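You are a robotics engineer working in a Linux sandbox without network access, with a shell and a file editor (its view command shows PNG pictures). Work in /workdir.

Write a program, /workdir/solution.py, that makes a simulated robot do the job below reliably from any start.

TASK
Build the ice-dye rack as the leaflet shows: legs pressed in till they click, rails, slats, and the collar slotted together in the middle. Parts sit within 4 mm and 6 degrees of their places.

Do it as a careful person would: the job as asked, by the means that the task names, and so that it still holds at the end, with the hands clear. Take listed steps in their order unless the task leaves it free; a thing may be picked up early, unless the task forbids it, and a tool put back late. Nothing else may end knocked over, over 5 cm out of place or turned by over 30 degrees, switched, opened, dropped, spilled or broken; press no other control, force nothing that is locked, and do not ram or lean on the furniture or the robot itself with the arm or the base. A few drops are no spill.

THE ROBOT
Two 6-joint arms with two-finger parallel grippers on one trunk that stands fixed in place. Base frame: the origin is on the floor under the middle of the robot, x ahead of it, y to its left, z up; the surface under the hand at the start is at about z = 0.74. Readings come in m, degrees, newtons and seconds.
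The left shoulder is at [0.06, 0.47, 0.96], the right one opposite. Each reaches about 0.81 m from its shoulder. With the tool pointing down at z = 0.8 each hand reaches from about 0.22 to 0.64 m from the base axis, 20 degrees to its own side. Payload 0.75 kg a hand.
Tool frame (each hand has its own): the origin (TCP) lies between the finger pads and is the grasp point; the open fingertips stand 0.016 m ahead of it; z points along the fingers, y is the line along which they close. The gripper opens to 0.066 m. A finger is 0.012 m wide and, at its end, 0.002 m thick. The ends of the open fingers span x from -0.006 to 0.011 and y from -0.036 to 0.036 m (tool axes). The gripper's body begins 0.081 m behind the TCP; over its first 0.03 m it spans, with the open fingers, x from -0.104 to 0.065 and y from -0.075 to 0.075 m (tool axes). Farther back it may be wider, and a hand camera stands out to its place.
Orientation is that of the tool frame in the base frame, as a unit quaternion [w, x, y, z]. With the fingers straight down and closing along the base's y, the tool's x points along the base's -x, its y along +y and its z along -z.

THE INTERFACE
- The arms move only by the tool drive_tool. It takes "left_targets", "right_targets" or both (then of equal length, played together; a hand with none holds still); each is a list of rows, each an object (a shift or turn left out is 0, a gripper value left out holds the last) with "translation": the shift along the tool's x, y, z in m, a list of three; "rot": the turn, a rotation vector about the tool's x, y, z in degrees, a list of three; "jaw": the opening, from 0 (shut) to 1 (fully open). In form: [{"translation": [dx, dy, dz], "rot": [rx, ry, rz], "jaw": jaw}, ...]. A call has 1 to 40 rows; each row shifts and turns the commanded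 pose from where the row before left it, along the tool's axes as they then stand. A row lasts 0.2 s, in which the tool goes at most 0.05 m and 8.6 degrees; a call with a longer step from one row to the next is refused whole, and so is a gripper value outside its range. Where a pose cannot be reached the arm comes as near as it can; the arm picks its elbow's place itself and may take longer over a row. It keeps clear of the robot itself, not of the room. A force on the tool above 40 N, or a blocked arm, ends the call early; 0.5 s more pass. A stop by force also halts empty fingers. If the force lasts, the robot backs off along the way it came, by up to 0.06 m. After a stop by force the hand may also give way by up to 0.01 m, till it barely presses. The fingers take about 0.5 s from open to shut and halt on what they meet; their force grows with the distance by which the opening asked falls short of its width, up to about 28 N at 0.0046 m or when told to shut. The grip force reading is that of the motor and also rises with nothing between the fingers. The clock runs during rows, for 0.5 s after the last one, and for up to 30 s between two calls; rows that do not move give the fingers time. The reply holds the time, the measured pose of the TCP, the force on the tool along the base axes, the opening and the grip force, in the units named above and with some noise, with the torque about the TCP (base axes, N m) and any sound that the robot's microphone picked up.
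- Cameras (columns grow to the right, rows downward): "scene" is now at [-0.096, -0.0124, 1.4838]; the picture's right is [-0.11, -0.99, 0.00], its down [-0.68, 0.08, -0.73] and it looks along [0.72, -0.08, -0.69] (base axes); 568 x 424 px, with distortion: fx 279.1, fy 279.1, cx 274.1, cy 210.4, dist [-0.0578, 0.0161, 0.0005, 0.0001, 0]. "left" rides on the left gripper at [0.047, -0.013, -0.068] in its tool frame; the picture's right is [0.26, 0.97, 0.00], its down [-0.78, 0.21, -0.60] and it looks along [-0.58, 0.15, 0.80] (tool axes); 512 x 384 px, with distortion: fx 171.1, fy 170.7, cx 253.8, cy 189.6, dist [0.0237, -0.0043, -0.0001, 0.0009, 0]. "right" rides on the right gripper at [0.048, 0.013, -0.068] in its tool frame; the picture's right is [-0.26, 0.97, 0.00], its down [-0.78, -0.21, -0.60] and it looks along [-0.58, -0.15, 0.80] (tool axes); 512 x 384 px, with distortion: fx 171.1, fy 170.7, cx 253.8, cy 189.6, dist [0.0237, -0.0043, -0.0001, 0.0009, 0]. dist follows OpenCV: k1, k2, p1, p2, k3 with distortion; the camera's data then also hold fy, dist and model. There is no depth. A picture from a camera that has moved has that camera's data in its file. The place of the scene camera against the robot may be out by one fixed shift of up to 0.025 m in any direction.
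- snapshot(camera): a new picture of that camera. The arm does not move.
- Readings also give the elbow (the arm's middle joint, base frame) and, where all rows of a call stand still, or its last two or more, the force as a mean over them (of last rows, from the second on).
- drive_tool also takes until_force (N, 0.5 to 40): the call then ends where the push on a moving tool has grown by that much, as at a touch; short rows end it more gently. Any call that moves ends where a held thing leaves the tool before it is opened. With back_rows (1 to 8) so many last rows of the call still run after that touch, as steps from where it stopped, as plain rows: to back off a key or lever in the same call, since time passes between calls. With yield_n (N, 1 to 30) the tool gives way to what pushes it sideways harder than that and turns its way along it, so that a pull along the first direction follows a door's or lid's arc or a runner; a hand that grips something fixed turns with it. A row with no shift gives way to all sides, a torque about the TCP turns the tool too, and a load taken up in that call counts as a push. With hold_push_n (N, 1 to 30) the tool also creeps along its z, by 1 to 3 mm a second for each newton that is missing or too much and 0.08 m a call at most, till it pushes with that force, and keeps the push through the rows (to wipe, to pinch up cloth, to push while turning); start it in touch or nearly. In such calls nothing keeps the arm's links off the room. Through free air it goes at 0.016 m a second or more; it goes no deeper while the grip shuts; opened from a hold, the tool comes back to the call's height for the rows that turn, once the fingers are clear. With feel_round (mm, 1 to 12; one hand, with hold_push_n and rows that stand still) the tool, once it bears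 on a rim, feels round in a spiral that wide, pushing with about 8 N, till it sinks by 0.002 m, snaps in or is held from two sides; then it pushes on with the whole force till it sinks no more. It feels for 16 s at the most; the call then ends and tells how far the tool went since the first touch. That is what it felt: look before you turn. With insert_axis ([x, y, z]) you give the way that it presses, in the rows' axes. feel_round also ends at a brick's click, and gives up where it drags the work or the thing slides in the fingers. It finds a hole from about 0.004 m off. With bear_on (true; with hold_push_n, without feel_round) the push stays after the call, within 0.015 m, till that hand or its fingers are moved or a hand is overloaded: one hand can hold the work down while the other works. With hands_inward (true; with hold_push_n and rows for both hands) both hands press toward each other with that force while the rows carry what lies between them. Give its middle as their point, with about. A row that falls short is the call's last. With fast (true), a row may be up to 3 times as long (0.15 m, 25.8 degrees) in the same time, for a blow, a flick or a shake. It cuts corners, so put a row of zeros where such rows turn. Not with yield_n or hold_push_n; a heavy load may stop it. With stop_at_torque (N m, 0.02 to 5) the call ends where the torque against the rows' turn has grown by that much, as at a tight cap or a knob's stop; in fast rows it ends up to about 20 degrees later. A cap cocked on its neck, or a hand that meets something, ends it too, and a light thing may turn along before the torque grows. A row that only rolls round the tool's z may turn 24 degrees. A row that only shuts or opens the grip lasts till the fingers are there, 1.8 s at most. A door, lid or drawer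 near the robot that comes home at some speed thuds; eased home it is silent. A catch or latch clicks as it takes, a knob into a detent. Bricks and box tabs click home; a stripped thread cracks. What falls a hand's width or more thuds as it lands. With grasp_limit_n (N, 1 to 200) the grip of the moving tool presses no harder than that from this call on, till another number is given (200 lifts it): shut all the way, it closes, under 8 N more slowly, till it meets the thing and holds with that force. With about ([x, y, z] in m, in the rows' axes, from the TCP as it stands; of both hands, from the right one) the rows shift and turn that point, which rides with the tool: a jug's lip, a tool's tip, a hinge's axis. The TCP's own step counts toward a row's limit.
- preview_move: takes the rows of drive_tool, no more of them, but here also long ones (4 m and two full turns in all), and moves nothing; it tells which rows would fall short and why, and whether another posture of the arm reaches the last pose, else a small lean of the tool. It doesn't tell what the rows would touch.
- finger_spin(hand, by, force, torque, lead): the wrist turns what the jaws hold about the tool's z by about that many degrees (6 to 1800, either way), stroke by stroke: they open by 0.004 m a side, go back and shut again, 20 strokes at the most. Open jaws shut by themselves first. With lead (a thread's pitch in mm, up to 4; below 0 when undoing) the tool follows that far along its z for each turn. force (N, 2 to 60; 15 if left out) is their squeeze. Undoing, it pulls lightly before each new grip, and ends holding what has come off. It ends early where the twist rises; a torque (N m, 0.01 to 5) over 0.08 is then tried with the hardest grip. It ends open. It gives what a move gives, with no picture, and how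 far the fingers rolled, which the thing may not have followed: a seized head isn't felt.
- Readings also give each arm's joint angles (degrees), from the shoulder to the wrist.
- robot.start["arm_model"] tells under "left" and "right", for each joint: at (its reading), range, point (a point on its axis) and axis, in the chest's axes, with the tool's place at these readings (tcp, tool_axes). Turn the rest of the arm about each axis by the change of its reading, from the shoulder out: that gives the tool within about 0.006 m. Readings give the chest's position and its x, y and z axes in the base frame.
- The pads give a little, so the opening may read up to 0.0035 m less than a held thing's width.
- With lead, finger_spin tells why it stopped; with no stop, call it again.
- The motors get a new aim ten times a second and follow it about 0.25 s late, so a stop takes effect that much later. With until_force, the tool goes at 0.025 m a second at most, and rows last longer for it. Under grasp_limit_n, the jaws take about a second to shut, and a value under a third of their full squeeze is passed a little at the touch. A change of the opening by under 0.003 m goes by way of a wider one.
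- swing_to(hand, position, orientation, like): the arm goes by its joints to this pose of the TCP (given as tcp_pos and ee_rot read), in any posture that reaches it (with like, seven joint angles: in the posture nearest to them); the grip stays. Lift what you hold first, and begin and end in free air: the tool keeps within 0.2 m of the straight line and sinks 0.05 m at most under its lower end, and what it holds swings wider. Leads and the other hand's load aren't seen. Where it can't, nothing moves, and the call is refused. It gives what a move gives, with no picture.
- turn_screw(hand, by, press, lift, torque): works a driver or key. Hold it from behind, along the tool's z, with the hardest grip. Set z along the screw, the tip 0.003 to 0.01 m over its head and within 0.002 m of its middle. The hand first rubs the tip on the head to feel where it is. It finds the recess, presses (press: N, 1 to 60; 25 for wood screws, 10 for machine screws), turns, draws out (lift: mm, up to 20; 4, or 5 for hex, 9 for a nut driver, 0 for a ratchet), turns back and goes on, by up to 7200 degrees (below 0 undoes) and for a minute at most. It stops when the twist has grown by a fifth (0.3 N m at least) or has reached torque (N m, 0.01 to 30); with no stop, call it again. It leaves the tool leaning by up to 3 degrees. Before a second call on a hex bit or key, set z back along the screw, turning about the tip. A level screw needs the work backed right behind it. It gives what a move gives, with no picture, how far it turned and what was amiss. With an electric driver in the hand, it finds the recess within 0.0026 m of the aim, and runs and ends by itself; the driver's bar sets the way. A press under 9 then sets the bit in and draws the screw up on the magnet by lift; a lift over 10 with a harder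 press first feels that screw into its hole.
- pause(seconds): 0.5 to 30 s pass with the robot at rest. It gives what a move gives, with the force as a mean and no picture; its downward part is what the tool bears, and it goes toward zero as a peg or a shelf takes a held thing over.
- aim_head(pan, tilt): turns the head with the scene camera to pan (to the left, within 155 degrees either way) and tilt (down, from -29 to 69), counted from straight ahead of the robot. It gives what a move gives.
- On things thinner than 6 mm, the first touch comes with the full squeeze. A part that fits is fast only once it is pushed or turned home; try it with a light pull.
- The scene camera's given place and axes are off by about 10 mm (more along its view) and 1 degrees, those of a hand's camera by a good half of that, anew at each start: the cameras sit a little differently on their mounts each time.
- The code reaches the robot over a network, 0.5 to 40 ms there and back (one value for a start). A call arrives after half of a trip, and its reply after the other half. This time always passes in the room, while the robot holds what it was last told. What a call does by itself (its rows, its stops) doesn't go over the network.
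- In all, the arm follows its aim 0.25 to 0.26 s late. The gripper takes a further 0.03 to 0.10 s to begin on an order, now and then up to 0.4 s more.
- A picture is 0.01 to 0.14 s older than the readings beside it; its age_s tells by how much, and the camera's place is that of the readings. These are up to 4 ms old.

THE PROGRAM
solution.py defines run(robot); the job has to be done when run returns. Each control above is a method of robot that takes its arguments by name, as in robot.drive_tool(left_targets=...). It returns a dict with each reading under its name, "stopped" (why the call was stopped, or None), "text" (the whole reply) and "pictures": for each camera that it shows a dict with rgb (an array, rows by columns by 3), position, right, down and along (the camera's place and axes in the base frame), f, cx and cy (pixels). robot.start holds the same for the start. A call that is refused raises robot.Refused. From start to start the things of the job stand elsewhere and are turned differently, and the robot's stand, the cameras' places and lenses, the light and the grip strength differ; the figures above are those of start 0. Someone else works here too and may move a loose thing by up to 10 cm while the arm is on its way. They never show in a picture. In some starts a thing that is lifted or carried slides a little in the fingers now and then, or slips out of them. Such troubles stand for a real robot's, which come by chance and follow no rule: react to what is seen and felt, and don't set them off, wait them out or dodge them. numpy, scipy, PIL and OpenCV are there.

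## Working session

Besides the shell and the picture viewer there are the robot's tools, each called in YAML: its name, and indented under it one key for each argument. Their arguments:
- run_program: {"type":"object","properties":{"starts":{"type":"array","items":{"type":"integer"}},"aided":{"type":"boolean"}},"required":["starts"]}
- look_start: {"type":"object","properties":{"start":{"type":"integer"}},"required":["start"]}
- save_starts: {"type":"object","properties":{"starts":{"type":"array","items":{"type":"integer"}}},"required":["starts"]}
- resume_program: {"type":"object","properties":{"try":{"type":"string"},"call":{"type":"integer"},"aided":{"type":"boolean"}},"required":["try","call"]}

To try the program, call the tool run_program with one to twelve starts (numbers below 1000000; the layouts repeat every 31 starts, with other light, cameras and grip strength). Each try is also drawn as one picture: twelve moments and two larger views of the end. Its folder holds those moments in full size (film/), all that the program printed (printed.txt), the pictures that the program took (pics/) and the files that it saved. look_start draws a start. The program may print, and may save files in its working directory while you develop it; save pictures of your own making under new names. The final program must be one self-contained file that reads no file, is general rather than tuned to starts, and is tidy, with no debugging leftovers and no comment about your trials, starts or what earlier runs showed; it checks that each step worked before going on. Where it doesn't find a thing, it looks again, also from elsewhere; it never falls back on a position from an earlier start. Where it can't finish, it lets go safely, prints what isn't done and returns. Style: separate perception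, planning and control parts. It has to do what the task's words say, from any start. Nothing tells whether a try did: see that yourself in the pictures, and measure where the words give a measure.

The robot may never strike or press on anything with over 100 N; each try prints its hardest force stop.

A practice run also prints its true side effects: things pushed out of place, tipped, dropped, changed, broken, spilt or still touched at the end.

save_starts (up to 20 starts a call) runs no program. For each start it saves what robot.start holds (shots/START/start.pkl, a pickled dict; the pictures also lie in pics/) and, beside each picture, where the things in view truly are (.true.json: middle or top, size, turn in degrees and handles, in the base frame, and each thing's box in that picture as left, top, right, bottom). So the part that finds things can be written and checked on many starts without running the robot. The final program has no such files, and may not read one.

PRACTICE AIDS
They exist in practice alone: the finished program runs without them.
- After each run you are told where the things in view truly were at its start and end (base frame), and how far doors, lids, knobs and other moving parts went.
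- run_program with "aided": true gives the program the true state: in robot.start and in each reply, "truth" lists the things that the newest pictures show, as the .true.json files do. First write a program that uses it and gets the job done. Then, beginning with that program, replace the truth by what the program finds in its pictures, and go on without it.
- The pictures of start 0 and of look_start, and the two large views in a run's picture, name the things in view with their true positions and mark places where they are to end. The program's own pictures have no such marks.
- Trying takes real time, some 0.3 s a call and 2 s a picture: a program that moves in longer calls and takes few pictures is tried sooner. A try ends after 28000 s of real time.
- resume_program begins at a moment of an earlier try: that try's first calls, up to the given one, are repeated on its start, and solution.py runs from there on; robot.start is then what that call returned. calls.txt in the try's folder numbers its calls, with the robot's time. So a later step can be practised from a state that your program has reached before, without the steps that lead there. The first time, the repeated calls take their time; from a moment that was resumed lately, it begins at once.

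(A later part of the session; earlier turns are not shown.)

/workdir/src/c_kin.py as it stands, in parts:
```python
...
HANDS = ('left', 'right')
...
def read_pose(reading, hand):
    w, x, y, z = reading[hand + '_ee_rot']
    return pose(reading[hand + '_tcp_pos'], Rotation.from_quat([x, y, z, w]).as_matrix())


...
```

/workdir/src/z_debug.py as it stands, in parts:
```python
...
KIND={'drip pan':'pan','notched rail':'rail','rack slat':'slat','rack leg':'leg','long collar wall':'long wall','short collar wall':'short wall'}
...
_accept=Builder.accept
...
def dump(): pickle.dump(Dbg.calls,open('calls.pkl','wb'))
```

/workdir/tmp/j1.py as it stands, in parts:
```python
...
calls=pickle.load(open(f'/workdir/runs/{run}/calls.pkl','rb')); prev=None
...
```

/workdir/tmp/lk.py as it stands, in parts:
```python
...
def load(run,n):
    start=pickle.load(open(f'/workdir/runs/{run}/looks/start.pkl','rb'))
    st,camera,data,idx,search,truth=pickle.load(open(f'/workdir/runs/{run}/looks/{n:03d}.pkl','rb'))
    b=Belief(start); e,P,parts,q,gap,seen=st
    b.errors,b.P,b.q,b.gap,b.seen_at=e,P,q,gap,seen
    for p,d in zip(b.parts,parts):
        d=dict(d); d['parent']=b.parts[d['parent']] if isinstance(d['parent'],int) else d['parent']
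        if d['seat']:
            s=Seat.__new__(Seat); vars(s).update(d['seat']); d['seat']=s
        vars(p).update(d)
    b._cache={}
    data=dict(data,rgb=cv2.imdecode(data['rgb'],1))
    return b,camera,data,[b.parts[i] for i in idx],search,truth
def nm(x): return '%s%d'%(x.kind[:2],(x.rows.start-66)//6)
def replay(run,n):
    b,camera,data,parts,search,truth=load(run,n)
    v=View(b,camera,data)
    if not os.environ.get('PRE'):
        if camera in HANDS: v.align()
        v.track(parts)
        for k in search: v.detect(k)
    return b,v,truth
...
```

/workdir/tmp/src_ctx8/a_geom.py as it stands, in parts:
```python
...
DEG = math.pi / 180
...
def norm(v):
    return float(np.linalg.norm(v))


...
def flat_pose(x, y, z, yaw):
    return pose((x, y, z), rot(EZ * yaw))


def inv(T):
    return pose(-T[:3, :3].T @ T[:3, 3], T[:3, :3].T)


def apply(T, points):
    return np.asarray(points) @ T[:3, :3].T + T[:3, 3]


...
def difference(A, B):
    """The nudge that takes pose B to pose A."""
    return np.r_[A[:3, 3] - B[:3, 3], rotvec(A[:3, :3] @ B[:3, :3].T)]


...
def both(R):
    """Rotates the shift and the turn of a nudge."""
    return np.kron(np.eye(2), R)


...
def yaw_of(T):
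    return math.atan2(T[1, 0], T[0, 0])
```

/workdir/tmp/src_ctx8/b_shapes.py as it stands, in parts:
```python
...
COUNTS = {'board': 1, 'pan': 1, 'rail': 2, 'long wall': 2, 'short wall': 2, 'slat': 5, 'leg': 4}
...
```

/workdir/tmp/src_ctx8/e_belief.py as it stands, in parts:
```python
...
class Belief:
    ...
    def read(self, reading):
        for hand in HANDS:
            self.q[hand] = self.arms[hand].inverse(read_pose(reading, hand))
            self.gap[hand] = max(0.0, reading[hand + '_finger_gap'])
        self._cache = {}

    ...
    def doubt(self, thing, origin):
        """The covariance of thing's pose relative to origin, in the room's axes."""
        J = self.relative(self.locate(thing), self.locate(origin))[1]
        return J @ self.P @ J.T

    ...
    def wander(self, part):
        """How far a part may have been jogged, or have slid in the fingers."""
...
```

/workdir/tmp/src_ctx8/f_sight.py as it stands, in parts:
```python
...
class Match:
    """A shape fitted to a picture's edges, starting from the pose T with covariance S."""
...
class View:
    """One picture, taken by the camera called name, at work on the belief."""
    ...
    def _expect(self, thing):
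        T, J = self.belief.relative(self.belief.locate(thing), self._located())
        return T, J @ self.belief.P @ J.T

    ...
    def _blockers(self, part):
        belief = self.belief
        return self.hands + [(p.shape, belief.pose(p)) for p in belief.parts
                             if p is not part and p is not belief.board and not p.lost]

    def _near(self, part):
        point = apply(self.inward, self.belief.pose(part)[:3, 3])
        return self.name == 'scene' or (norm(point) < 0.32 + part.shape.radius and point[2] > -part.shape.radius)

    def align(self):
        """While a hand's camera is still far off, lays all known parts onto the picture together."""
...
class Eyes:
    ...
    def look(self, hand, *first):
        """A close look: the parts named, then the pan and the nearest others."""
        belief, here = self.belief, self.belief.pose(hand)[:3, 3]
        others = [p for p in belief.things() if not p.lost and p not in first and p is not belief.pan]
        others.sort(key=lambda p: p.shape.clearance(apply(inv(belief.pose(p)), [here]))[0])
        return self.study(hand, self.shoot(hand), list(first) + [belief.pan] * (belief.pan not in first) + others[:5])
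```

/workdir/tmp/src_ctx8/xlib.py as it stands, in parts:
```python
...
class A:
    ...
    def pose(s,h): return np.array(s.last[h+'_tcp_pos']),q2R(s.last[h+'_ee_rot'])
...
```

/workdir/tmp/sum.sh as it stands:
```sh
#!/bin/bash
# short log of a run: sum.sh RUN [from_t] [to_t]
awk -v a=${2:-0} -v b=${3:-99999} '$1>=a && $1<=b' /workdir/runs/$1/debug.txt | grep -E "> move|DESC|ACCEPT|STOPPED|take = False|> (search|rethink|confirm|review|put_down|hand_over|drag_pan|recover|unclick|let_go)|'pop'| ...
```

```bash
cd /workdir && grep -E "look.*sl11" runs/021_start31/debug.txt | awk '$1>600 && $1<790' | sed -E 's/^ *([0-9.]+) +[0-9]+ +look ([0-9]+) (\w+) .*(sl11:[^ ]+( bad| LOST)?).*/\1 \2 \3 \4/' | tr '\n' ';'; tmp/sum.sh 021_start31 560 770;  S=1 RAW=1 timeout 200 python3 tmp/lk.py 021_start31 126 128 132
```

```text
604.7 96 right sl11:0.89/0.6;610.7 97 left sl11:0.81/0.6;628.4 100 right sl11:0.56/0.5;629.8 101 right sl11:0.25/0.2 bad;642.3 102 right sl11:0.57/0.5;643.9 103 right sl11:0.20/0.3 bad;645.3 104 right sl11:0.61/0.2;659.6 105 right sl11:0.56/0.3;661.1 106 right sl11:0.17/0.3 bad;694.2 109 right sl11:0.67/0.1;716.3 113 left sl11:0.37/0.7 LOST;718.2 114 left sl11:0.69/0.7;724.0 115 right sl11:0.86/0.3;730.0 116 left sl11:0.55/0.8 bad;735.9 117 left sl11:0.62/0.7;738.1 118 left sl11:0.78/0.3;754.1 119 left sl11:0.66/0.2;762.2 120 left sl11:0.57/0.2;768.1 121 right sl11:0.88/0.6;560 D True h -0.8 beside 2.4 []
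565 ACCEPT? lo5 [ 1.6  2.  -0.3] 2.5 mm 1.1 deg
565 > confirm lo5 seat(long wall 0 -46) 0.4
573 MOVE c0.2 lo4 r 15 -> r 15 seat(long wall 0 46)
595 D True h 0.0 beside 0.8 []
599 ACCEPT? lo4 [ 0.7  0.3 -0.2] 0.8 mm 0.6 deg
599 > review 6
610 MOVE c0.1 sh8 r -15 -> r -15 seat(short wall 66 0)
638 D False h 13.4 beside 0.7 []
655 D False h 19.3 beside 3.1 []
673 D False h 19.4 beside 0.8 []
675 > put_down sh8
689 > confirm lo4 seat(long wall 0 46) 2
710 ACCEPT? lo4 [ 1.   0.7 -0. ] 1.2 mm 0.2 deg
710 > confirm lo5 seat(long wall 0 -46) 2
716 > confirm sl11 seat(slat 72 0) 2
718 > review 4
730 MOVE c0.7 lo5 l 30 -> l 30 seat(long wall 382 172)
762 > confirm sl13 seat(slat 36 0) 2
768 MOVE c0.5 lo4 r -15 -> r -15 seat(long wall 466 -260)
126 right sl11:0.82/0.9! pa1:0.78/0.3 sl13:0.94/0.9 sl10:0.97/0.5 ra3:0.81/0.7 ra2:0.78/0.4 le19:0.79/0.2
128 right sl11:0.50/0.8! pa1:0.80/0.2 sl13:0.64/0.5 ra3:0.58/0.2! le17:0.82/0.1 sl10:0.83/0.5
132 right sl11:0.93/1.0 pa1:0.79/0.3 sl13:0.96/0.9 sl10:0.97/0.4 ra3:0.78/0.5 ra2:0.74/0.3 le19:0.78/0.2
```

View /workdir/tmp/a.png

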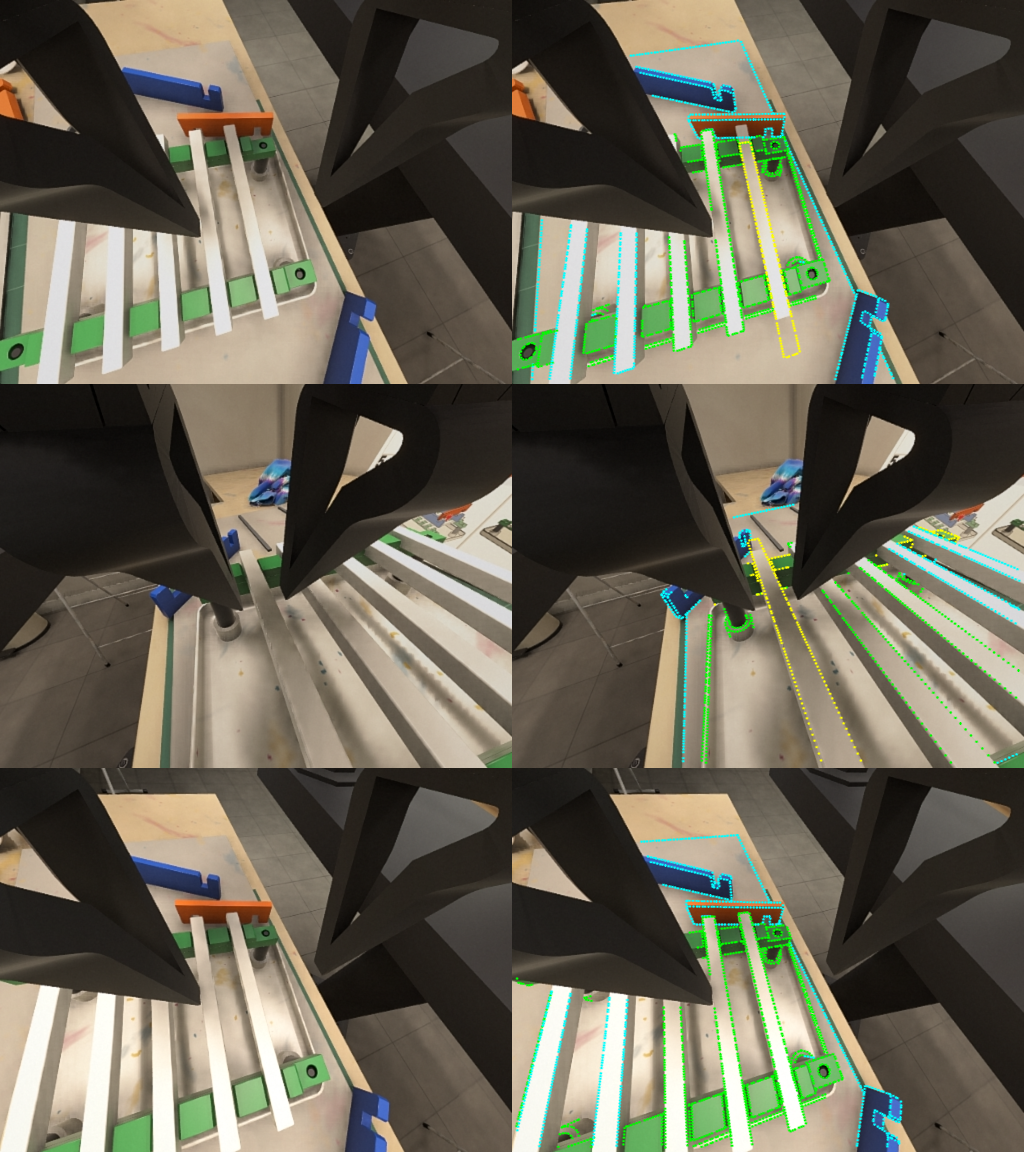

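```bash
cd /workdir && cat > tmp/sb.py <<'EOF'
# belief of a part in the pan frame before each look. usage: sb.py RUN NAME N0 N1
import sys
exec(open('/workdir/tmp/lk.py').read().split("if __name__")[0])
np.set_printoptions(precision=1,suppress=True,linewidth=200)
run,who,a,b_=sys.argv[1],sys.argv[2],int(sys.argv[3]),int(sys.argv[4]); last=None
for n in range(a,b_+1):
    b,*_=load(run,n); p=[p for p in b.parts if nm(p)==who][0]
    if p.local is None: continue
    T=inv(b.pose(b.pan))@b.pose(p); R=b.pose(b.pan)[:3,:3]; C=both(R).T@b.doubt(p,b.pan)@both(R); sd=np.sqrt(np.diag(C))
    s='%s yaw %.1f tilt %.1f %s%s'%(T[:3,3]*1000,yaw_of(T)/DEG,math.degrees(math.asin(T[2,0])),'seat' if p.seat else '',' lost' if p.lost else '')
    if s!=last: print(n,s,'sd',sd[:3]*1000)
    last=s
EOF
timeout 250 python3 tmp/sb.py 021_start31 sl11 96 127; S=1 RAW=1 timeout 200 python3 tmp/lk.py 021_start31 113 114
```

```text
96 [71.9  0.7 69.4] yaw 90.3 tilt 0.1 seat sd [0.5 0.8 0.4]
97 [72.2  0.6 69.4] yaw 90.4 tilt 0.1 seat sd [0.3 0.4 0.4]
98 [72.1  0.7 69.5] yaw 90.4 tilt -0.0 seat sd [0.3 0.3 0.3]
101 [72.2  0.7 69.5] yaw 90.5 tilt -0.1 seat sd [0.2 0.3 0.3]
103 [72.2  0.7 69.5] yaw 90.4 tilt -0.0 seat sd [0.2 0.3 0.3]
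104 [72.3  0.7 69.5] yaw 90.4 tilt -0.0 seat sd [0.2 0.3 0.3]
105 [66.9  0.4 69.6] yaw 91.3 tilt 0.0 seat sd [0.7 8.  3. ]
106 [ 72.1 -48.8  77.1] yaw 90.5 tilt 8.9 seat sd [0.6 2.2 3.5]
107 [ 72.1 -48.9  77. ] yaw 90.5 tilt 8.9 seat sd [0.6 2.2 3.5]
108 [ 72.2 -48.9  77. ] yaw 90.5 tilt 8.9 seat sd [0.6 2.2 3.5]
110 [ 72.3 -47.5  77. ] yaw 90.4 tilt 10.4 seat sd [0.6 1.6 3.2]
111 [ 72.3 -47.5  77.1] yaw 90.4 tilt 10.4 seat sd [0.6 1.6 3.2]
112 [ 72.3 -47.5  77.1] yaw 90.4 tilt 10.5 seat sd [0.6 1.6 3.2]
113 [ 72.3 -47.4  77.1] yaw 90.4 tilt 10.5 seat sd [0.6 1.6 3.2]
114 [ 72.  -56.4  69.8] yaw 90.0 tilt 0.1 seat lost sd [0.4 7.6 0.3]
115 [ 72.2 -48.4  69.7] yaw 90.2 tilt 0.3  sd [0.3 0.7 0.3]
116 [ 72.2 -48.3  69.7] yaw 90.2 tilt 0.2  sd [0.3 0.7 0.3]
117 [ 72.3 -48.4  69.7] yaw 90.2 tilt 0.2  sd [0.2 0.6 0.3]
118 [ 72.2 -47.8  69.7] yaw 90.3 tilt 0.1  sd [0.2 0.4 0.2]
119 [ 81.9 -47.9  68.5] yaw 90.3 tilt -0.1  sd [1.5 8.  2.8]
120 [ 82.6 -44.3  68.6] yaw 91.3 tilt 1.4  sd [1.2 1.4 0.6]
121 [ 83.5 -46.2  71. ] yaw 91.1 tilt -1.9  sd [1.  1.  2.1]
122 [ 72.9 -46.3  71.8] yaw 91.3 tilt -2.4  sd [1.5 8.  3.2]
123 [ 72.9 -46.3  71.8] yaw 91.4 tilt -2.4  sd [1.5 8.  3.2]
126 [ 72.  -45.6  71.8] yaw 91.4 tilt -2.4  sd [1.7 8.1 3.2]
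127 [ 71.7 -21.1  69.8] yaw 90.4 tilt -0.3  sd [0.5 1.2 1.1]
113 left bo0:0.89/0.3 pa1:0.82/0.5 ra2:0.40/0.2! ra3:0.80/0.8 lo4:0.79/0.6 lo5:0.85/0.9 sh8:0.65/0.2 sl10:0.86/0.6 sl11:0.37/0.7! sl12:0.91/0.5 sl13:0.85/0.6 sl14:0.94/0.6
114 left bo0:0.85/0.3 pa1:0.76/0.4 ra2:0.44/0.2! ra3:0.71/0.8 lo4:0.88/1.0 lo5:0.91/1.0 sl10:0.90/0.5 sl11:0.69/0.7 sl12:0.91/0.5 sl13:0.91/0.6 sl14:0.88/0.5 le17:0.62/0.2
```

View /workdir/tmp/a.png

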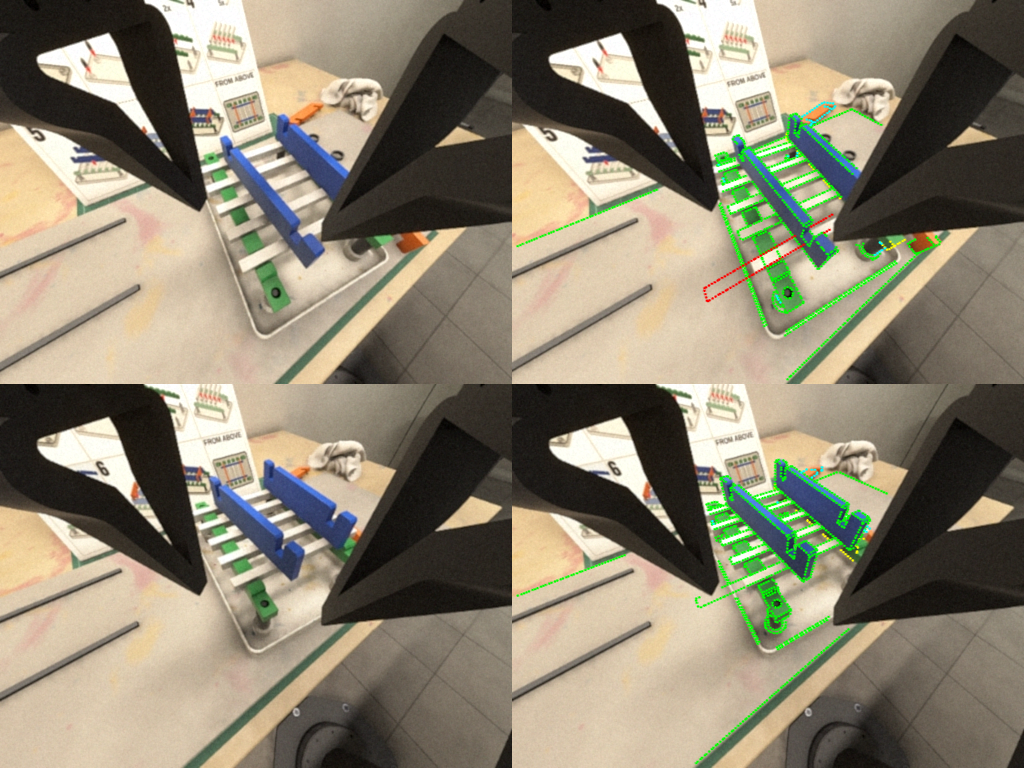

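```bash
cd /workdir && cat tmp/off.py | head -40; ls runs | tr '\n' ' '; for r in runs/01[7-9]* runs/02*; do echo -n "$r $(ls $r/looks | wc -l); "; done
```

```text
import os; os.environ['OMP_NUM_THREADS']=os.environ['OPENBLAS_NUM_THREADS']='1'
import resource; resource.setrlimit(resource.RLIMIT_DATA,(1400<<20,1400<<20))
import sys,pickle,json,time,glob
for f in sorted(glob.glob('/workdir/src/[a-w]_*.py')): exec(compile(open(f).read(),f,'exec'))
np.set_printoptions(precision=2,suppress=True,linewidth=200)
KIND={'drip pan':'pan','notched rail':'rail','rack slat':'slat','rack leg':'leg','long collar wall':'long wall','short collar wall':'short wall'}
def draw(pic,items,flip=True,scale=2,box=None,gamma=1.0):
    im=cv2.resize((255*(pic.rgb/255)**gamma).astype(np.uint8)[:,:,::-1],None,fx=scale,fy=scale,interpolation=cv2.INTER_CUBIC).copy()
    for uv,col in items:
        for u in uv: cv2.circle(im,(int(round((u[0]+0.5)*scale*16-8)),int(round((u[1]+0.5)*scale*16-8))),10,col,-1,cv2.LINE_AA,4)
    if box: im=im[box[1]*scale:box[3]*scale,box[0]*scale:box[2]*scale]
    return im[::-1,::-1].copy() if flip else im
def grid(ims,cols,out='/workdir/tmp/a.png'):
    ims=list(ims); h=max(i.shape[0] for i in ims); w=max(i.shape[1] for i in ims)
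    ims=[np.pad(i,((0,h-i.shape[0]),(0,w-i.shape[1]),(0,0))) for i in ims]
    while len(ims)%cols: ims.append(ims[0]*0)
    cv2.imwrite(out,np.vstack([np.hstack(ims[i:i+cols]) for i in range(0,len(ims),cols)]))
def overlay(v,scale=2,box=None,gamma=1.0):
    it=[]
    for p in v.belief.parts:
        if p.local is None: continue
        e=Edges(v.picture,p.shape,v.inward@v.belief.pose(p),v.in_front(p.shape,v.belief.pose(p),v._blockers(p)),v.cover,spacing=3)
        m=v.matches.get(p); it.append((e.uv,(0,0,255) if p.lost else (0,255,0) if m and m.good else (0,255,255) if m else (255,255,0)))
    return draw(v.picture,it,flip=v.name!='scene',scale=scale,box=box,gamma=gamma)
def compare(b,truth):
    """errors of the belief against truth (mm), and the truth things that are missed"""
    out=[];missed=[];used=set()
    pairs=np.array([b.pose(p)[:3,3]-t['centre'] for t in truth if t['name'] in KIND for p in b.parts if p.kind==KIND[t['name']] and not p.lost] or [np.zeros(3)])
    votes=(np.linalg.norm(pairs[:,None,:2]-pairs[None,:,:2],axis=2)<0.012)*(np.linalg.norm(pairs[:,:2],axis=1)<0.07)[:,None]
    off=pairs[votes[votes.sum(1).argmax()]].mean(0) if votes.any() else np.zeros(3)
    for t in truth:
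        if t['name'] not in KIND: continue
        c=[(norm(b.pose(p)[:2,3]-off[:2]-t['centre'][:2]),i,p) for i,p in enumerate(b.parts) if p.kind==KIND[t['name']] and not p.lost and i not in used]
        if not c or min(c)[0]>0.035: missed.append((KIND[t['name']],t['centre'][:2],t['tilt'])); continue
        _,i,p=min(c); used.add(i); T=b.pose(p); tilt=math.degrees(math.acos(np.clip(T[2,2],-1,1)))
        out.append((p,(T[:3,3]-t['centre']-off)*1000,0 if p.kind=='slat' else tilt-t['tilt']))
    false=[(p.kind,b.pose(p)[:3,3].round(3).tolist()) for i,p in enumerate(b.parts) if i and not p.lost and i not in used]
    compare.off=off
    return out,missed,false
003_start1 004_start1 005_start13 006_start3 006_start4 006_start9 007_start9 008_start19 009_start19 010_start31 010_start32 010_start33 010_start36 010_start39 010_start42 010_start44 010_start49 010_start50 010_start56 010_start57 010_start59 011_start3 011_start4 012_start1 012_start3 012_start4 012_start7 013_start1 013_start18 013_start3 013_start9 014_start10 014_start12 014_start14 014_start9 015_start10 015_start12 015_start14 015_start9 016_start10 016_start12 016_start14 016_start9 017_start35 017_start40 017_start41 017_start43 018_start35 018_start39 018_start43 018_start44 019_start39 020_start39 021_start31 021_start33 021_start42 021_start50 runs/017_start35 170; runs/017_start40 126; runs/017_start41 119; runs/017_start43 170; runs/018_start35 122; runs/018_start39 131; runs/018_start43 117; runs/018_start44 125; runs/019_start39 0; runs/020_start39 0; runs/021_start31 176; runs/021_start33 183; runs/021_start42 138; runs/021_start50 122; ls: cannot access 'runs/019_start39/looks': No such file or directory
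ls: cannot access 'runs/020_start39/looks': No such file or directory
```

```bash
cd /workdir && cat > tmp/w1.py <<'EOF'
# statistics of narrow and wide matches against the truth. usage: w1.py OUT RUN...
import sys
exec(open('/workdir/tmp/lk.py').read().split("if __name__")[0])
rows=[]
def terr(b,T,kind,truth,off):
    c=[norm(T[:3,3]-off-t['centre']) for t in truth if KIND.get(t['name'])==kind]
    return min(c)*1000 if c else np.nan
for run in sys.argv[2:]:
    for f in sorted(glob.glob(f'/workdir/runs/{run}/looks/[0-9]*.pkl')):
        n=int(f[-7:-4])
        b,camera,data,parts,search,truth=load(run,n)
        if camera=='scene' or n<9 or truth is None: continue
        truth=truth['things'] if isinstance(truth,dict) else truth
        v=View(b,camera,data); v.align()
        ds=[b.pose(p)[:3,3]-t['centre'] for t in truth if t['name'] in KIND for p in b.parts if p.kind==KIND[t['name']] and not p.lost]
        ds=[d for d in ds if norm(d)<0.02]
        if len(ds)<2: continue
        off=np.median(ds,0)
        for part in parts:
            if part is b.board or not part.sightings or not v._near(part) or (part.parent==camera and part.kind=='slat'): continue
            T,S=v._expect(part); m=Match(v,part.shape,T,S,v._blockers(part))
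            if m.size<12: continue
            r=dict(run=run,n=n,name=nm(part),kind=part.kind,state='held' if part.parent in HANDS else 'seat' if part.seat else 'loose',e0=terr(b,T,part.kind,truth,off),
                   s=m.score,seen=m.seen,size=m.size,good=m.good,passable=m.passable,bal=getattr(m,'balance',0),sur=getattr(m,'surprise',0),e1=terr(b,m.pose,part.kind,truth,off))
            if not m.good or m.surprise>5.5:
                w=Match(v,part.shape,T,S+b.wander(part),v._blockers(part))
                r.update(ws=w.score,wgood=w.good,wbal=getattr(w,'balance',0),wsur=getattr(w,'surprise',0),e2=terr(b,w.pose,part.kind,truth,off),jump=norm(w.pose[:3,3]-T[:3,3])*1000,
                         turn=norm(difference(w.pose,T)[3:])/DEG,taken=bool(w.good and w.score>m.score+(-0.05 if m.good else 0.12*m.passable)))
            rows.append(r)
            if m.good and m.surprise<5.5: v._accept(part,m)
pickle.dump(rows,open(sys.argv[1],'wb'))
EOF
(timeout 560 python3 tmp/w1.py tmp/w1a.pkl 021_start31 021_start33 018_start35 018_start39 017_start40 &
timeout 560 python3 tmp/w1.py tmp/w1b.pkl 021_start42 021_start50 018_start43 018_start44 017_start41 017_start43; wait); ls -la tmp/w1?.pkl
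```

```text
-rw-r--r-- 1 agent agent 470830 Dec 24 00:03 tmp/w1a.pkl
-rw-r--r-- 1 agent agent 555483 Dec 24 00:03 tmp/w1b.pkl
```

```bash
cd /workdir && cat > tmp/w2.py <<'EOF'
import pickle,numpy as np,collections
rows=pickle.load(open('tmp/w1a.pkl','rb'))+pickle.load(open('tmp/w1b.pkl','rb'))
print(len(rows))
T=[r for r in rows if r.get('taken')]
for k in ('pan','slat','leg','rail','long wall','short wall'):
    own=[r for r in T if r['kind']==k]
    print('==',k,len([r for r in rows if r['kind']==k]),'wide taken',len(own))
    helps=[r for r in own if r['e2']<r['e0']-1.5]; hurts=[r for r in own if r['e2']>r['e0']+2.5]
    for nm,L in (('helps',helps),('hurts',hurts)):
        print(nm,len(L),' '.join('%s/%.2f/%.2f/%.0f>%.0f'%(r['state'][:2],r['ws'],r['seen'],r['e0'],r['e2']) for r in sorted(L,key=lambda r:r['ws']))[:1500])
EOF
python3 tmp/w2.py
```

```text
7161
== pan 1179 wide taken 4
helps 0 
hurts 4 lo/0.68/0.13/1>11 lo/0.71/0.19/1>4 lo/0.82/0.07/1>11 lo/0.89/0.35/0>3
== slat 2647 wide taken 24
helps 6 se/0.62/0.24/19>15 lo/0.87/0.86/41>26 se/0.91/0.57/12>9 se/0.96/0.31/4>1 lo/0.96/1.00/8>1 lo/0.97/0.87/13>3
hurts 9 se/0.57/0.11/0>5 se/0.61/0.19/0>5 se/0.63/0.27/0>15 he/0.68/1.00/0>15 se/0.69/0.08/0>7 lo/0.71/0.14/0>13 se/0.77/0.41/0>4 se/0.87/0.05/0>21 se/0.91/0.34/1>17
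== leg 1037 wide taken 33
helps 10 se/0.58/0.47/14>10 se/0.67/0.39/8>6 se/0.69/0.20/12>11 se/0.73/0.30/10>4 se/0.73/0.96/31>19 se/0.75/0.31/7>5 se/0.81/0.83/19>11 se/0.83/0.54/6>4 se/0.86/0.64/8>5 se/0.88/0.83/23>12
hurts 12 se/0.61/0.20/1>8 se/0.61/0.21/1>7 se/0.62/0.14/1>6 se/0.62/0.18/0>7 se/0.63/0.11/1>5 se/0.63/0.21/0>23 se/0.65/0.21/1>5 se/0.66/0.73/1>8 se/0.71/0.21/0>7 se/0.81/0.17/0>30 se/0.82/0.42/7>11 se/0.86/0.32/0>9
== rail 1265 wide taken 14
helps 0 
hurts 5 se/0.64/0.09/2>4 se/0.73/0.70/1>5 se/0.74/0.29/0>4 se/0.84/0.34/1>5 lo/0.85/0.14/1>5
== long wall 706 wide taken 19
helps 6 se/0.81/0.79/3>1 se/0.85/0.75/5>1 se/0.91/0.73/3>1 se/0.92/0.80/5>1 se/0.93/0.61/4>1 lo/0.95/0.51/13>4
hurts 4 se/0.74/0.41/2>7 he/0.85/0.38/3>7 lo/0.85/0.93/0>4 se/0.90/0.93/2>4
== short wall 327 wide taken 6
helps 2 he/0.76/0.56/7>1 he/0.85/0.38/46>12
hurts 0 
```

```bash
cd /workdir && cat >> tmp/w2.py <<'EOF'
print('--- narrow accepted that hurt; truly moved ones')
for k in ('pan','slat','leg','rail','long wall','short wall'):
    own=[r for r in rows if r['kind']==k and not r.get('taken') and r['passable']]
    hurts=[r for r in own if r['e1']>r['e0']+2]
    print(k,len(own),'hurts',len(hurts),' '.join('%s/%.2f%s/%.2f/%.0f>%.0f/s%.0f'%(r['state'][:2],r['s'],'' if r['good'] else '!',r['seen'],r['e0'],r['e1'],r['sur']) for r in sorted(hurts,key=lambda r:r['s']))[:900])
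for k in ('pan','slat','rail','long wall','short wall'):
    ok=[r for r in rows if r['kind']==k and r['e0']<2.5 and r['seen']>0.45 and r['state']!='held']
    print(k,'right pose, seen>.45:',len(ok),'not passable',sum(not r['passable'] for r in ok),'score pct',np.percentile([r['s'] for r in ok],[0.5,2,5,20,50]).round(2))
EOF
python3 tmp/w2.py | sed -n '/^---/,$p'
```

```text
--- narrow accepted that hurt; truly moved ones
pan 1165 hurts 14 lo/0.57/0.07/0>2/s3 lo/0.67/0.45/0>3/s3 lo/0.68/0.60/0>2/s3 lo/0.71/0.16/0>2/s2 lo/0.72/0.32/0>3/s4 lo/0.73/0.30/0>3/s5 lo/0.74/0.22/0>3/s3 lo/0.74/0.23/0>4/s3 lo/0.74/0.23/0>4/s4 lo/0.78/0.61/0>2/s3 lo/0.81/0.41/0>3/s3 lo/0.83/0.54/0>2/s3 lo/0.84/0.29/1>3/s3 lo/0.91/0.40/0>4/s4
slat 2592 hurts 6 se/0.64/0.60/4>9/s5 se/0.86/0.82/1>3/s2 he/0.87/0.82/1>6/s3 se/0.93/0.85/1>4/s2 lo/0.98/0.56/0>3/s1 lo/0.99/1.00/0>2/s2
leg 972 hurts 6 he/0.46!/0.40/1>4/s3 he/0.74/0.55/3>6/s9 lo/0.76/1.00/0>3/s3 lo/0.77/1.00/1>4/s3 lo/0.82/1.00/1>3/s2 se/0.94/0.42/1>4/s2
rail 1223 hurts 3 lo/0.82/0.82/2>4/s2 lo/0.85/1.00/1>3/s2 lo/0.87/1.00/1>4/s3
long wall 681 hurts 1 lo/0.90/0.74/0>3/s3
short wall 313 hurts 2 lo/0.87/0.80/8>10/s2 lo/0.94/0.76/4>8/s1
pan right pose, seen>.45: 312 not passable 0 score pct [0.61 0.67 0.69 0.76 0.82]
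slat right pose, seen>.45: 1708 not passable 3 score pct [0.52 0.68 0.76 0.88 0.97]
rail right pose, seen>.45: 664 not passable 0 score pct [0.62 0.66 0.7  0.77 0.82]
long wall right pose, seen>.45: 459 not passable 4 score pct [0.34 0.73 0.78 0.85 0.9 ]
short wall right pose, seen>.45: 156 not passable 2 score pct [0.44 0.68 0.73 0.83 0.9 ]
```

```bash
cd /workdir && cat > tmp/fe.py <<'EOF'
# final errors: truth vs seat, belief vs truth (pan frame). usage: fe.py RUN...
import sys
exec(open('/workdir/tmp/lk.py').read().split("if __name__")[0])
np.set_printoptions(precision=1,suppress=True,linewidth=200)
allrows=[]
for run in sys.argv[1:]:
    N=len(glob.glob(f'/workdir/runs/{run}/looks/[0-9]*.pkl')); tr=[]
    for n in (N,N-1,N-2):
        t=pickle.load(open(f'/workdir/runs/{run}/looks/{n:03d}.pkl','rb'))[5]
        if t is None: break
        t=t['things'] if isinstance(t,dict) else t
        tr+=[x for x in t if x['name'] in KIND and not any(y['name']==x['name'] and norm(np.array(y['centre'])-x['centre'])<0.006 for y in tr)] if n>N-2 else []
    if not tr: continue
    b,v,_=replay(run,N); pan=[t for t in tr if t['name']=='drip pan'][0]
    legs=np.array([t['centre'] for t in tr if t['name']=='rack leg']); th=math.radians(pan['yaw'])
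    if (b.pose(b.pan)[:2,0]@[math.cos(th),math.sin(th)])<0: th+=math.pi
    P=flat_pose(*pan['centre'],th)
    # refine the pan's yaw and centre by the legs and rails
    pts=[(apply(inv(P),np.array(t['centre'])),KIND[t['name']]) for t in tr]
    L=np.array([p for p,k in pts if k=='leg' and abs(abs(p[0])-.105)<.005 and abs(abs(p[1])-.068)<.005])
    if len(L)>=2:
        Nn=np.sign(L[:,:2])*(0.105,0.068); d=L[:,:2]-Nn; dth=np.sum(Nn[:,0]*d[:,1]-Nn[:,1]*d[:,0])/np.sum(Nn**2); P=P@flat_pose(0,0,0,dth)
    out=[]
    for p in b.parts:
        if p.seat and p.kind!='leg':
            c=[apply(inv(P),np.array(t['centre'])) for t in tr if KIND[t['name']]==p.kind]
            if not c: continue
            c=min(c,key=lambda c:norm(c-p.seat.T[:3,3])); e=(c-p.seat.T[:3,3])*1000; bel=(p.local[:3,3]-p.seat.T[:3,3])*1000
            allrows.append((p.kind,e,bel)); out.append('%s %.1f(%.1f)'%(nm(p),norm(e),norm(bel)))
    print(run,' '.join(out))
for k in COUNTS:
    E=np.array([r[1] for r in allrows if r[0]==k]); B=np.array([r[2] for r in allrows if r[0]==k])
    if len(E): 
        ok=np.linalg.norm(E,axis=1)<10; E,B=E[ok],B[ok]
        print(k,len(E),'true mean',E.mean(0),'sd',E.std(0),'belief-true mean',(B-E).mean(0),'sd',(B-E).std(0),'max',np.abs(B-E).max(0))
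EOF
timeout 300 python3 tmp/fe.py 021_start31 021_start33 021_start42 021_start50 018_start35 018_start39 018_start43 018_start44 017_start40 017_start41
```

```text
021_start31 ra2 1.3(0.8) ra3 1.3(0.9) lo4 1.5(1.0) lo5 1.1(0.4) sh7 1.1(0.8) sh8 1.9(1.8) sl10 1.6(1.3) sl11 2.2(2.0) sl12 1.7(32.2) sl13 1.5(2.3) sl14 1.6(1.5)
021_start33 ra2 1.6(0.8) ra3 1.3(0.5) lo4 1.2(0.6) lo5 1.5(0.2) sh7 1.3(0.6) sh8 2.6(0.9) sl10 0.8(0.7) sl11 1.4(0.9) sl12 1.1(0.8) sl13 2.3(2.0) sl14 3.9(3.1)
021_start42 ra2 1.7(1.1) ra3 1.4(1.5) lo4 1.2(1.0) lo5 2.1(1.4) sh7 1.4(0.9) sh8 1.9(2.4) sl10 0.7(0.5) sl11 0.7(0.7) sl12 0.7(0.5) sl13 1.7(1.9) sl14 1.2(0.7)
021_start50 ra2 1.4(1.0) ra3 1.2(1.0) lo4 1.5(0.6) lo5 1.7(1.0) sh7 1.9(1.5) sh8 1.2(0.5) sl10 1.7(0.6) sl11 1.7(1.3) sl12 1.6(0.9) sl13 2.1(1.3) sl14 1.3(2.1)
018_start35 ra2 1.2(0.4) ra3 0.7(0.4) sl11 1.2(1.6)
018_start39 ra2 1.2(1.0) ra3 1.4(0.8)
018_start43 ra2 1.4(1.4) ra3 1.3(1.3) lo4 2.2(1.1) lo5 2.2(1.2) sh7 2.5(2.3) sh8 2.9(1.7) sl10 1.3(1.4) sl11 1.2(0.7) sl12 1.8(0.9) sl13 1.5(0.6) sl14 1.5(1.7)
018_start44 ra2 0.9(0.9) ra3 2.0(0.7) lo4 0.8(0.4) lo5 0.9(1.3) sh8 1.5(0.6) sl10 1.7(1.5) sl11 3.6(3.5) sl12 0.8(0.4) sl13 0.7(1.0) sl14 2.9(2.3)
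017_start40 ra2 1.6(2.0) ra3 1.2(1.7) lo4 2.1(1.4) lo5 0.7(0.8) sh7 1.6(1.0) sh8 2.3(1.8) sl10 0.7(1.0) sl11 1.2(0.7) sl12 0.7(0.4) sl13 1.2(1.4) sl14 1.2(1.3)
017_start41 ra2 0.8(0.8) ra3 0.9(0.8) lo4 1.4(1.0) lo5 1.2(1.1) sh7 1.9(1.4) sh8 1.7(1.0) sl10 1.4(0.7) sl11 1.4(1.7) sl12 1.3(1.3) sl13 1.2(1.5) sl14 1.6(1.6)
rail 20 true mean [ 0.2 -0.5 -0.7] sd [0.8 0.7 0. ] belief-true mean [0.1 0.1 0.3] sd [0.4 0.4 0.4] max [1.1 0.7 0.8]
long wall 16 true mean [-0.1 -0.5 -0.7] sd [0.7 1.  0. ] belief-true mean [0.3 0.3 0.7] sd [0.5 0.6 0.2] max [1.  1.4 0.9]
short wall 15 true mean [-0.2 -0.8 -0.7] sd [0.8 1.4 0. ] belief-true mean [0.1 0.2 0.6] sd [0.5 0.6 0.2] max [1.  1.6 1.1]
slat 41 true mean [ 0.4 -0.5 -0.7] sd [0.6 1.2 0. ] belief-true mean [0.8 0.1 0.1] sd [4.4 1.2 1.8] max [28.3  6.6 10.8]
```

```bash
cd /workdir && cat > tmp/w3.py <<'EOF'
import pickle,numpy as np
rows=pickle.load(open('tmp/w1a.pkl','rb'))+pickle.load(open('tmp/w1b.pkl','rb'))
for k in ('pan','slat','leg','rail','long wall','short wall'):
    ok=[r for r in rows if r['kind']==k and r['e0']<2.5 and r['seen']>0.4 and r['state']!='held']
    print(k,len(ok),'score',np.percentile([r['s'] for r in ok],[2,5,10,20,50]).round(2),'bal',np.percentile([r['bal'] for r in ok],[2,5,10,20,50]).round(2))
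    bad=[r for r in rows if r['kind']==k and r['e1']>5 and r['seen']>0.4 and r['good']]
    print('   wrong yet good',len(bad),' '.join('%s/%.2f/b%.2f/%.0f'%(r['state'][:2],r['s'],r['bal'],r['e1']) for r in sorted(bad,key=lambda r:-r['s']))[:700])
    H=[r for r in rows if r['kind']==k and r['state']=='held' and r['e0']<3]
    if H: print('   held',len(H),'score',np.percentile([r['s'] for r in H],[5,20,50]).round(2),'seen',np.percentile([r['seen'] for r in H],[5,20,50]).round(2))
EOF
python3 tmp/w3.py
```

```text
pan 401 score [0.66 0.69 0.72 0.76 0.82] bal [0.61 0.64 0.67 0.71 0.77]
   wrong yet good 0 
slat 1813 score [0.67 0.76 0.81 0.88 0.97] bal [0.51 0.66 0.78 0.87 0.99]
   wrong yet good 29 lo/0.99/b1.00/5 lo/0.99/b1.00/8 lo/0.98/b1.00/8 lo/0.98/b1.00/6 lo/0.98/b0.99/5 lo/0.97/b0.99/40 lo/0.97/b0.99/6 lo/0.96/b0.98/8 lo/0.96/b0.97/7 he/0.96/b0.98/12 lo/0.95/b0.96/5 lo/0.95/b0.41/7 lo/0.94/b0.96/7 lo/0.94/b0.30/6 lo/0.93/b0.35/6 lo/0.92/b0.38/6 lo/0.92/b0.32/7 lo/0.89/b0.31/6 he/0.87/b0.86/6 he/0.84/b0.60/8 se/0.84/b0.86/9 lo/0.83/b0.69/9 lo/0.80/b0.81/7 se/0.68/b0.53/49 se/0.64/b0.64/9 lo/0.64/b0.51/21 lo/0.63/b0.45/20 lo/0.62/b0.63/48 he/0.60/b0.40/5
   held 16 score [0.5  0.64 0.78] seen [0.69 0.79 0.86]
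leg 417 score [0.55 0.63 0.69 0.74 0.85] bal [0.29 0.59 0.7  0.77 0.9 ]
   wrong yet good 12 se/0.80/b0.87/12 lo/0.77/b0.60/6 se/0.76/b0.79/8 se/0.76/b0.36/7 he/0.74/b0.77/6 se/0.73/b0.79/8 se/0.73/b0.35/7 se/0.68/b0.77/7 se/0.67/b0.55/7 se/0.66/b0.53/6 se/0.65/b0.71/6 se/0.64/b0.41/9
   held 52 score [0.54 0.73 0.79] seen [0.41 0.46 0.63]
rail 736 score [0.65 0.7  0.73 0.77 0.82] bal [0.45 0.5  0.54 0.59 0.68]
   wrong yet good 2 lo/0.76/b0.62/5 lo/0.69/b0.43/10
   held 27 score [0.74 0.76 0.8 ] seen [0.44 0.48 0.59]
long wall 486 score [0.72 0.78 0.81 0.85 0.9 ] bal [0.44 0.56 0.62 0.7  0.8 ]
   wrong yet good 2 se/0.84/b0.50/11 se/0.74/b0.48/6
   held 25 score [0.8  0.81 0.85] seen [0.26 0.32 0.52]
short wall 170 score [0.69 0.75 0.8  0.83 0.9 ] bal [0.4  0.57 0.66 0.75 0.87]
   wrong yet good 7 lo/0.94/b0.88/8 lo/0.92/b0.52/7 lo/0.92/b0.89/5 lo/0.91/b0.93/6 lo/0.89/b0.49/5 lo/0.88/b0.84/7 lo/0.87/b0.53/10
   held 29 score [0.61 0.77 0.88] seen [0.33 0.38 0.59]
```

```bash
cd /workdir && cat > tmp/r1.py <<'EOF'
import sys,re
exec(open('/workdir/tmp/off.py').read())
np.set_printoptions(precision=1,suppress=True,linewidth=200)
for run in sys.argv[1:]:
    C=pickle.load(open(f'runs/{run}/calls.pkl','rb')); ts=np.array([c['t'] for c in C]); txt=open(f'runs/{run}/debug.txt').read()
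    for m in re.finditer(r'^\s*(\S+)\s+\d+\s+> release (lo\d+|sl\d+) (\w)\[site.*?lean (\S+).*?seat\((\w+ ?\w*) (\S+) (\S+)\)',txt,re.M):
        if not m[2].startswith('lo'): continue
        t=float(m[1]); i=np.abs(ts-t).argmin(); h={'l':'left','r':'right'}[m[3]]
        P=[read_pose(C[j],h) for j in (i-1,i,i+1,i+2)]
        acc=re.search(r'ACCEPT\? %s (.*)'%m[2],txt[m.end():m.end()+1500])
        ds=[difference(b,a) for a,b in zip(P,P[1:])]
        print(run[-2:],m[2],'lean',m[4],'|'.join('%s%s'%(d[:3]*1000,d[3:]/DEG) for d in ds[1:]),'F',np.array(C[i][h+'_ft_force']),acc and acc[1])
EOF
python3 tmp/r1.py 021_start31 021_start33 021_start42 021_start50 | sed -E 's/ +/ /g'; cat tmp/j1.py | head -30
```

```text
31 lo5 lean 49 [-0.3 -0.1 0. ][-0.1 -0.3 0.1]|[-1.3 -1.6 -4.1][-0.3 0.4 -0.2] F [-1.6 -4.2 6.7] [ 1.6 2. -0.3] 2.5 mm 1.1 deg
31 lo4 lean 15 [-0.1 -0.3 -0.1][ 0.2 -0.1 0.1]|[-1.7 -1.6 -3.2][-0.3 0.2 -0.1] F [-4.9 -4.6 0.9] [ 0.7 0.3 -0.2] 0.8 mm 0.6 deg
31 lo4 lean -15 [-0.2 -0.1 -0.1][ 0.2 -0.2 0. ]|[-2. -2. -2.5][-0.5 0.4 0. ] F [-5.1 -4. 4. ] [ 1. 0.7 -0. ] 1.2 mm 0.2 deg
31 lo5 lean 30 [0.1 0. 0. ][-0.1 -0. 0.2]|[0. 0.2 0. ][ 0.1 0. -0.2] F [-2. 1. 4.4] None
31 lo4 lean -15 [ 0. 0.1 -0.1][ 0.1 -0. 0. ]|[-0.9 -0.7 -0.5][-0.2 0. -0.1] F [-2.9 -3.3 3.7] None
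31 lo5 lean -30 [-0.2 0.3 -0.6][-0.2 0.2 0.2]|[-0.1 0.1 -0.1][0. 0.1 0. ] F [-2.7 2.8 0.7] [ 0.6 -0.6 -0.1] 0.9 mm 0.8 deg
31 lo4 lean -15 [-0.5 -0.9 -1.6][ 0. -0.1 -0.1]|[-1.1 -1. -1.5][-0.2 0.2 -0. ] F [-1.2 -0.3 1.6] [ 0.6 1.8 -0.1] 1.9 mm 0.5 deg
33 lo4 lean -30 [-0.2 0. -0.3][ 0. 0.1 -0.1]|[0. 0.1 0. ][0. 0. 0.] F [ 0.2 -0.7 1.2] [-0.5 -0.3 -0. ] 0.6 mm 0.6 deg
33 lo5 lean 30 [0.2 0. 0.1][ 0. -0.1 -0.1]|[-1. -0.3 -0.5][-0.1 0.4 -0.1] F [-1.8 -3.9 0. ] [-0.1 0.1 0.1] 0.2 mm 0.8 deg
42 lo4 lean -15 [ 0. -0.1 -0.1][0. 0. 0.]|[ 0. -0.2 -0.2][-0.1 0.1 0.2] F [-3.9 -4.1 2.5] [-0.8 0.1 0. ] 0.8 mm 0.3 deg
42 lo5 lean -0 [-0.1 0.2 -0.2][ 0.1 0.1 -0.1]|[ 0. -0.1 -1.4][0. 0. 0.] F [1.8 1.8 5.9] [ 6.4 -1.1 0.1] 6.5 mm 0.6 deg
42 lo5 lean -0 [ 1.4 -0.8 0.2][-0.1 0.1 -0.2]|[-1. 0.5 -0.2][ 0.2 0.2 -0.1] F [ 4.2 6.5 -0.6] [-0.5 -3. -0.2] 3.0 mm 0.8 deg
42 lo5 lean 0 [0. 0. 0.][0.2 0. 0. ]|[-0.3 0.3 0. ][-0. 0.2 -0. ] F [6.4 6.7 8.3] [-0.2 -2.1 -0.2] 2.1 mm 0.9 deg
50 lo4 lean 15 [-0.8 -0.2 0.4][0. 0.1 0.1]|[0.5 0.4 2. ][ 0. -0. 0.2] F [0.5 0.4 3.2] [-0.2 1. 0.1] 1.0 mm 1.2 deg
50 lo5 lean 0 [-0.1 -0.3 0.3][-0.1 0.1 0. ]|[ 0.3 -0.2 0. ][-0. -0.2 0. ] F [3.1 4.5 9. ] [0.1 0.9 0.2] 0.9 mm 0.2 deg
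# joint-level view of calls. usage: j1.py RUN hand t0 t1
exec(open('/workdir/tmp/off.py').read())
np.set_printoptions(precision=2,suppress=True,linewidth=220,floatmode='fixed',sign=' ')
run,h,t0,t1=sys.argv[1],sys.argv[2],float(sys.argv[3]),float(sys.argv[4])
start=pickle.load(open(f'/workdir/runs/{run}/looks/start.pkl','rb')); arm=Arm(start,h)
calls=pickle.load(open(f'/workdir/runs/{run}/calls.pkl','rb')); prev=None
for c in calls:
    if h not in c['rows']: continue
    q=arm.inverse(read_pose(c,h))/DEG; cmd=arm.inverse(c['aim'][h])/DEG; g=c['goal'][h]/DEG
    if t0<=c['t']<=t1 and prev is not None:
        if not 'first' in dir(): first=1; print('q',q)
        k=[0,1,2,4]
        print('%.1f n%d'%(c['t'],c['rows'][h]),'dgoal',(g-prev[1])[k],'dq',(q-prev[0])[k],'cmd-q',(cmd-q)[k],'q-goal',(q-g)[k])
    prev=q,g
```

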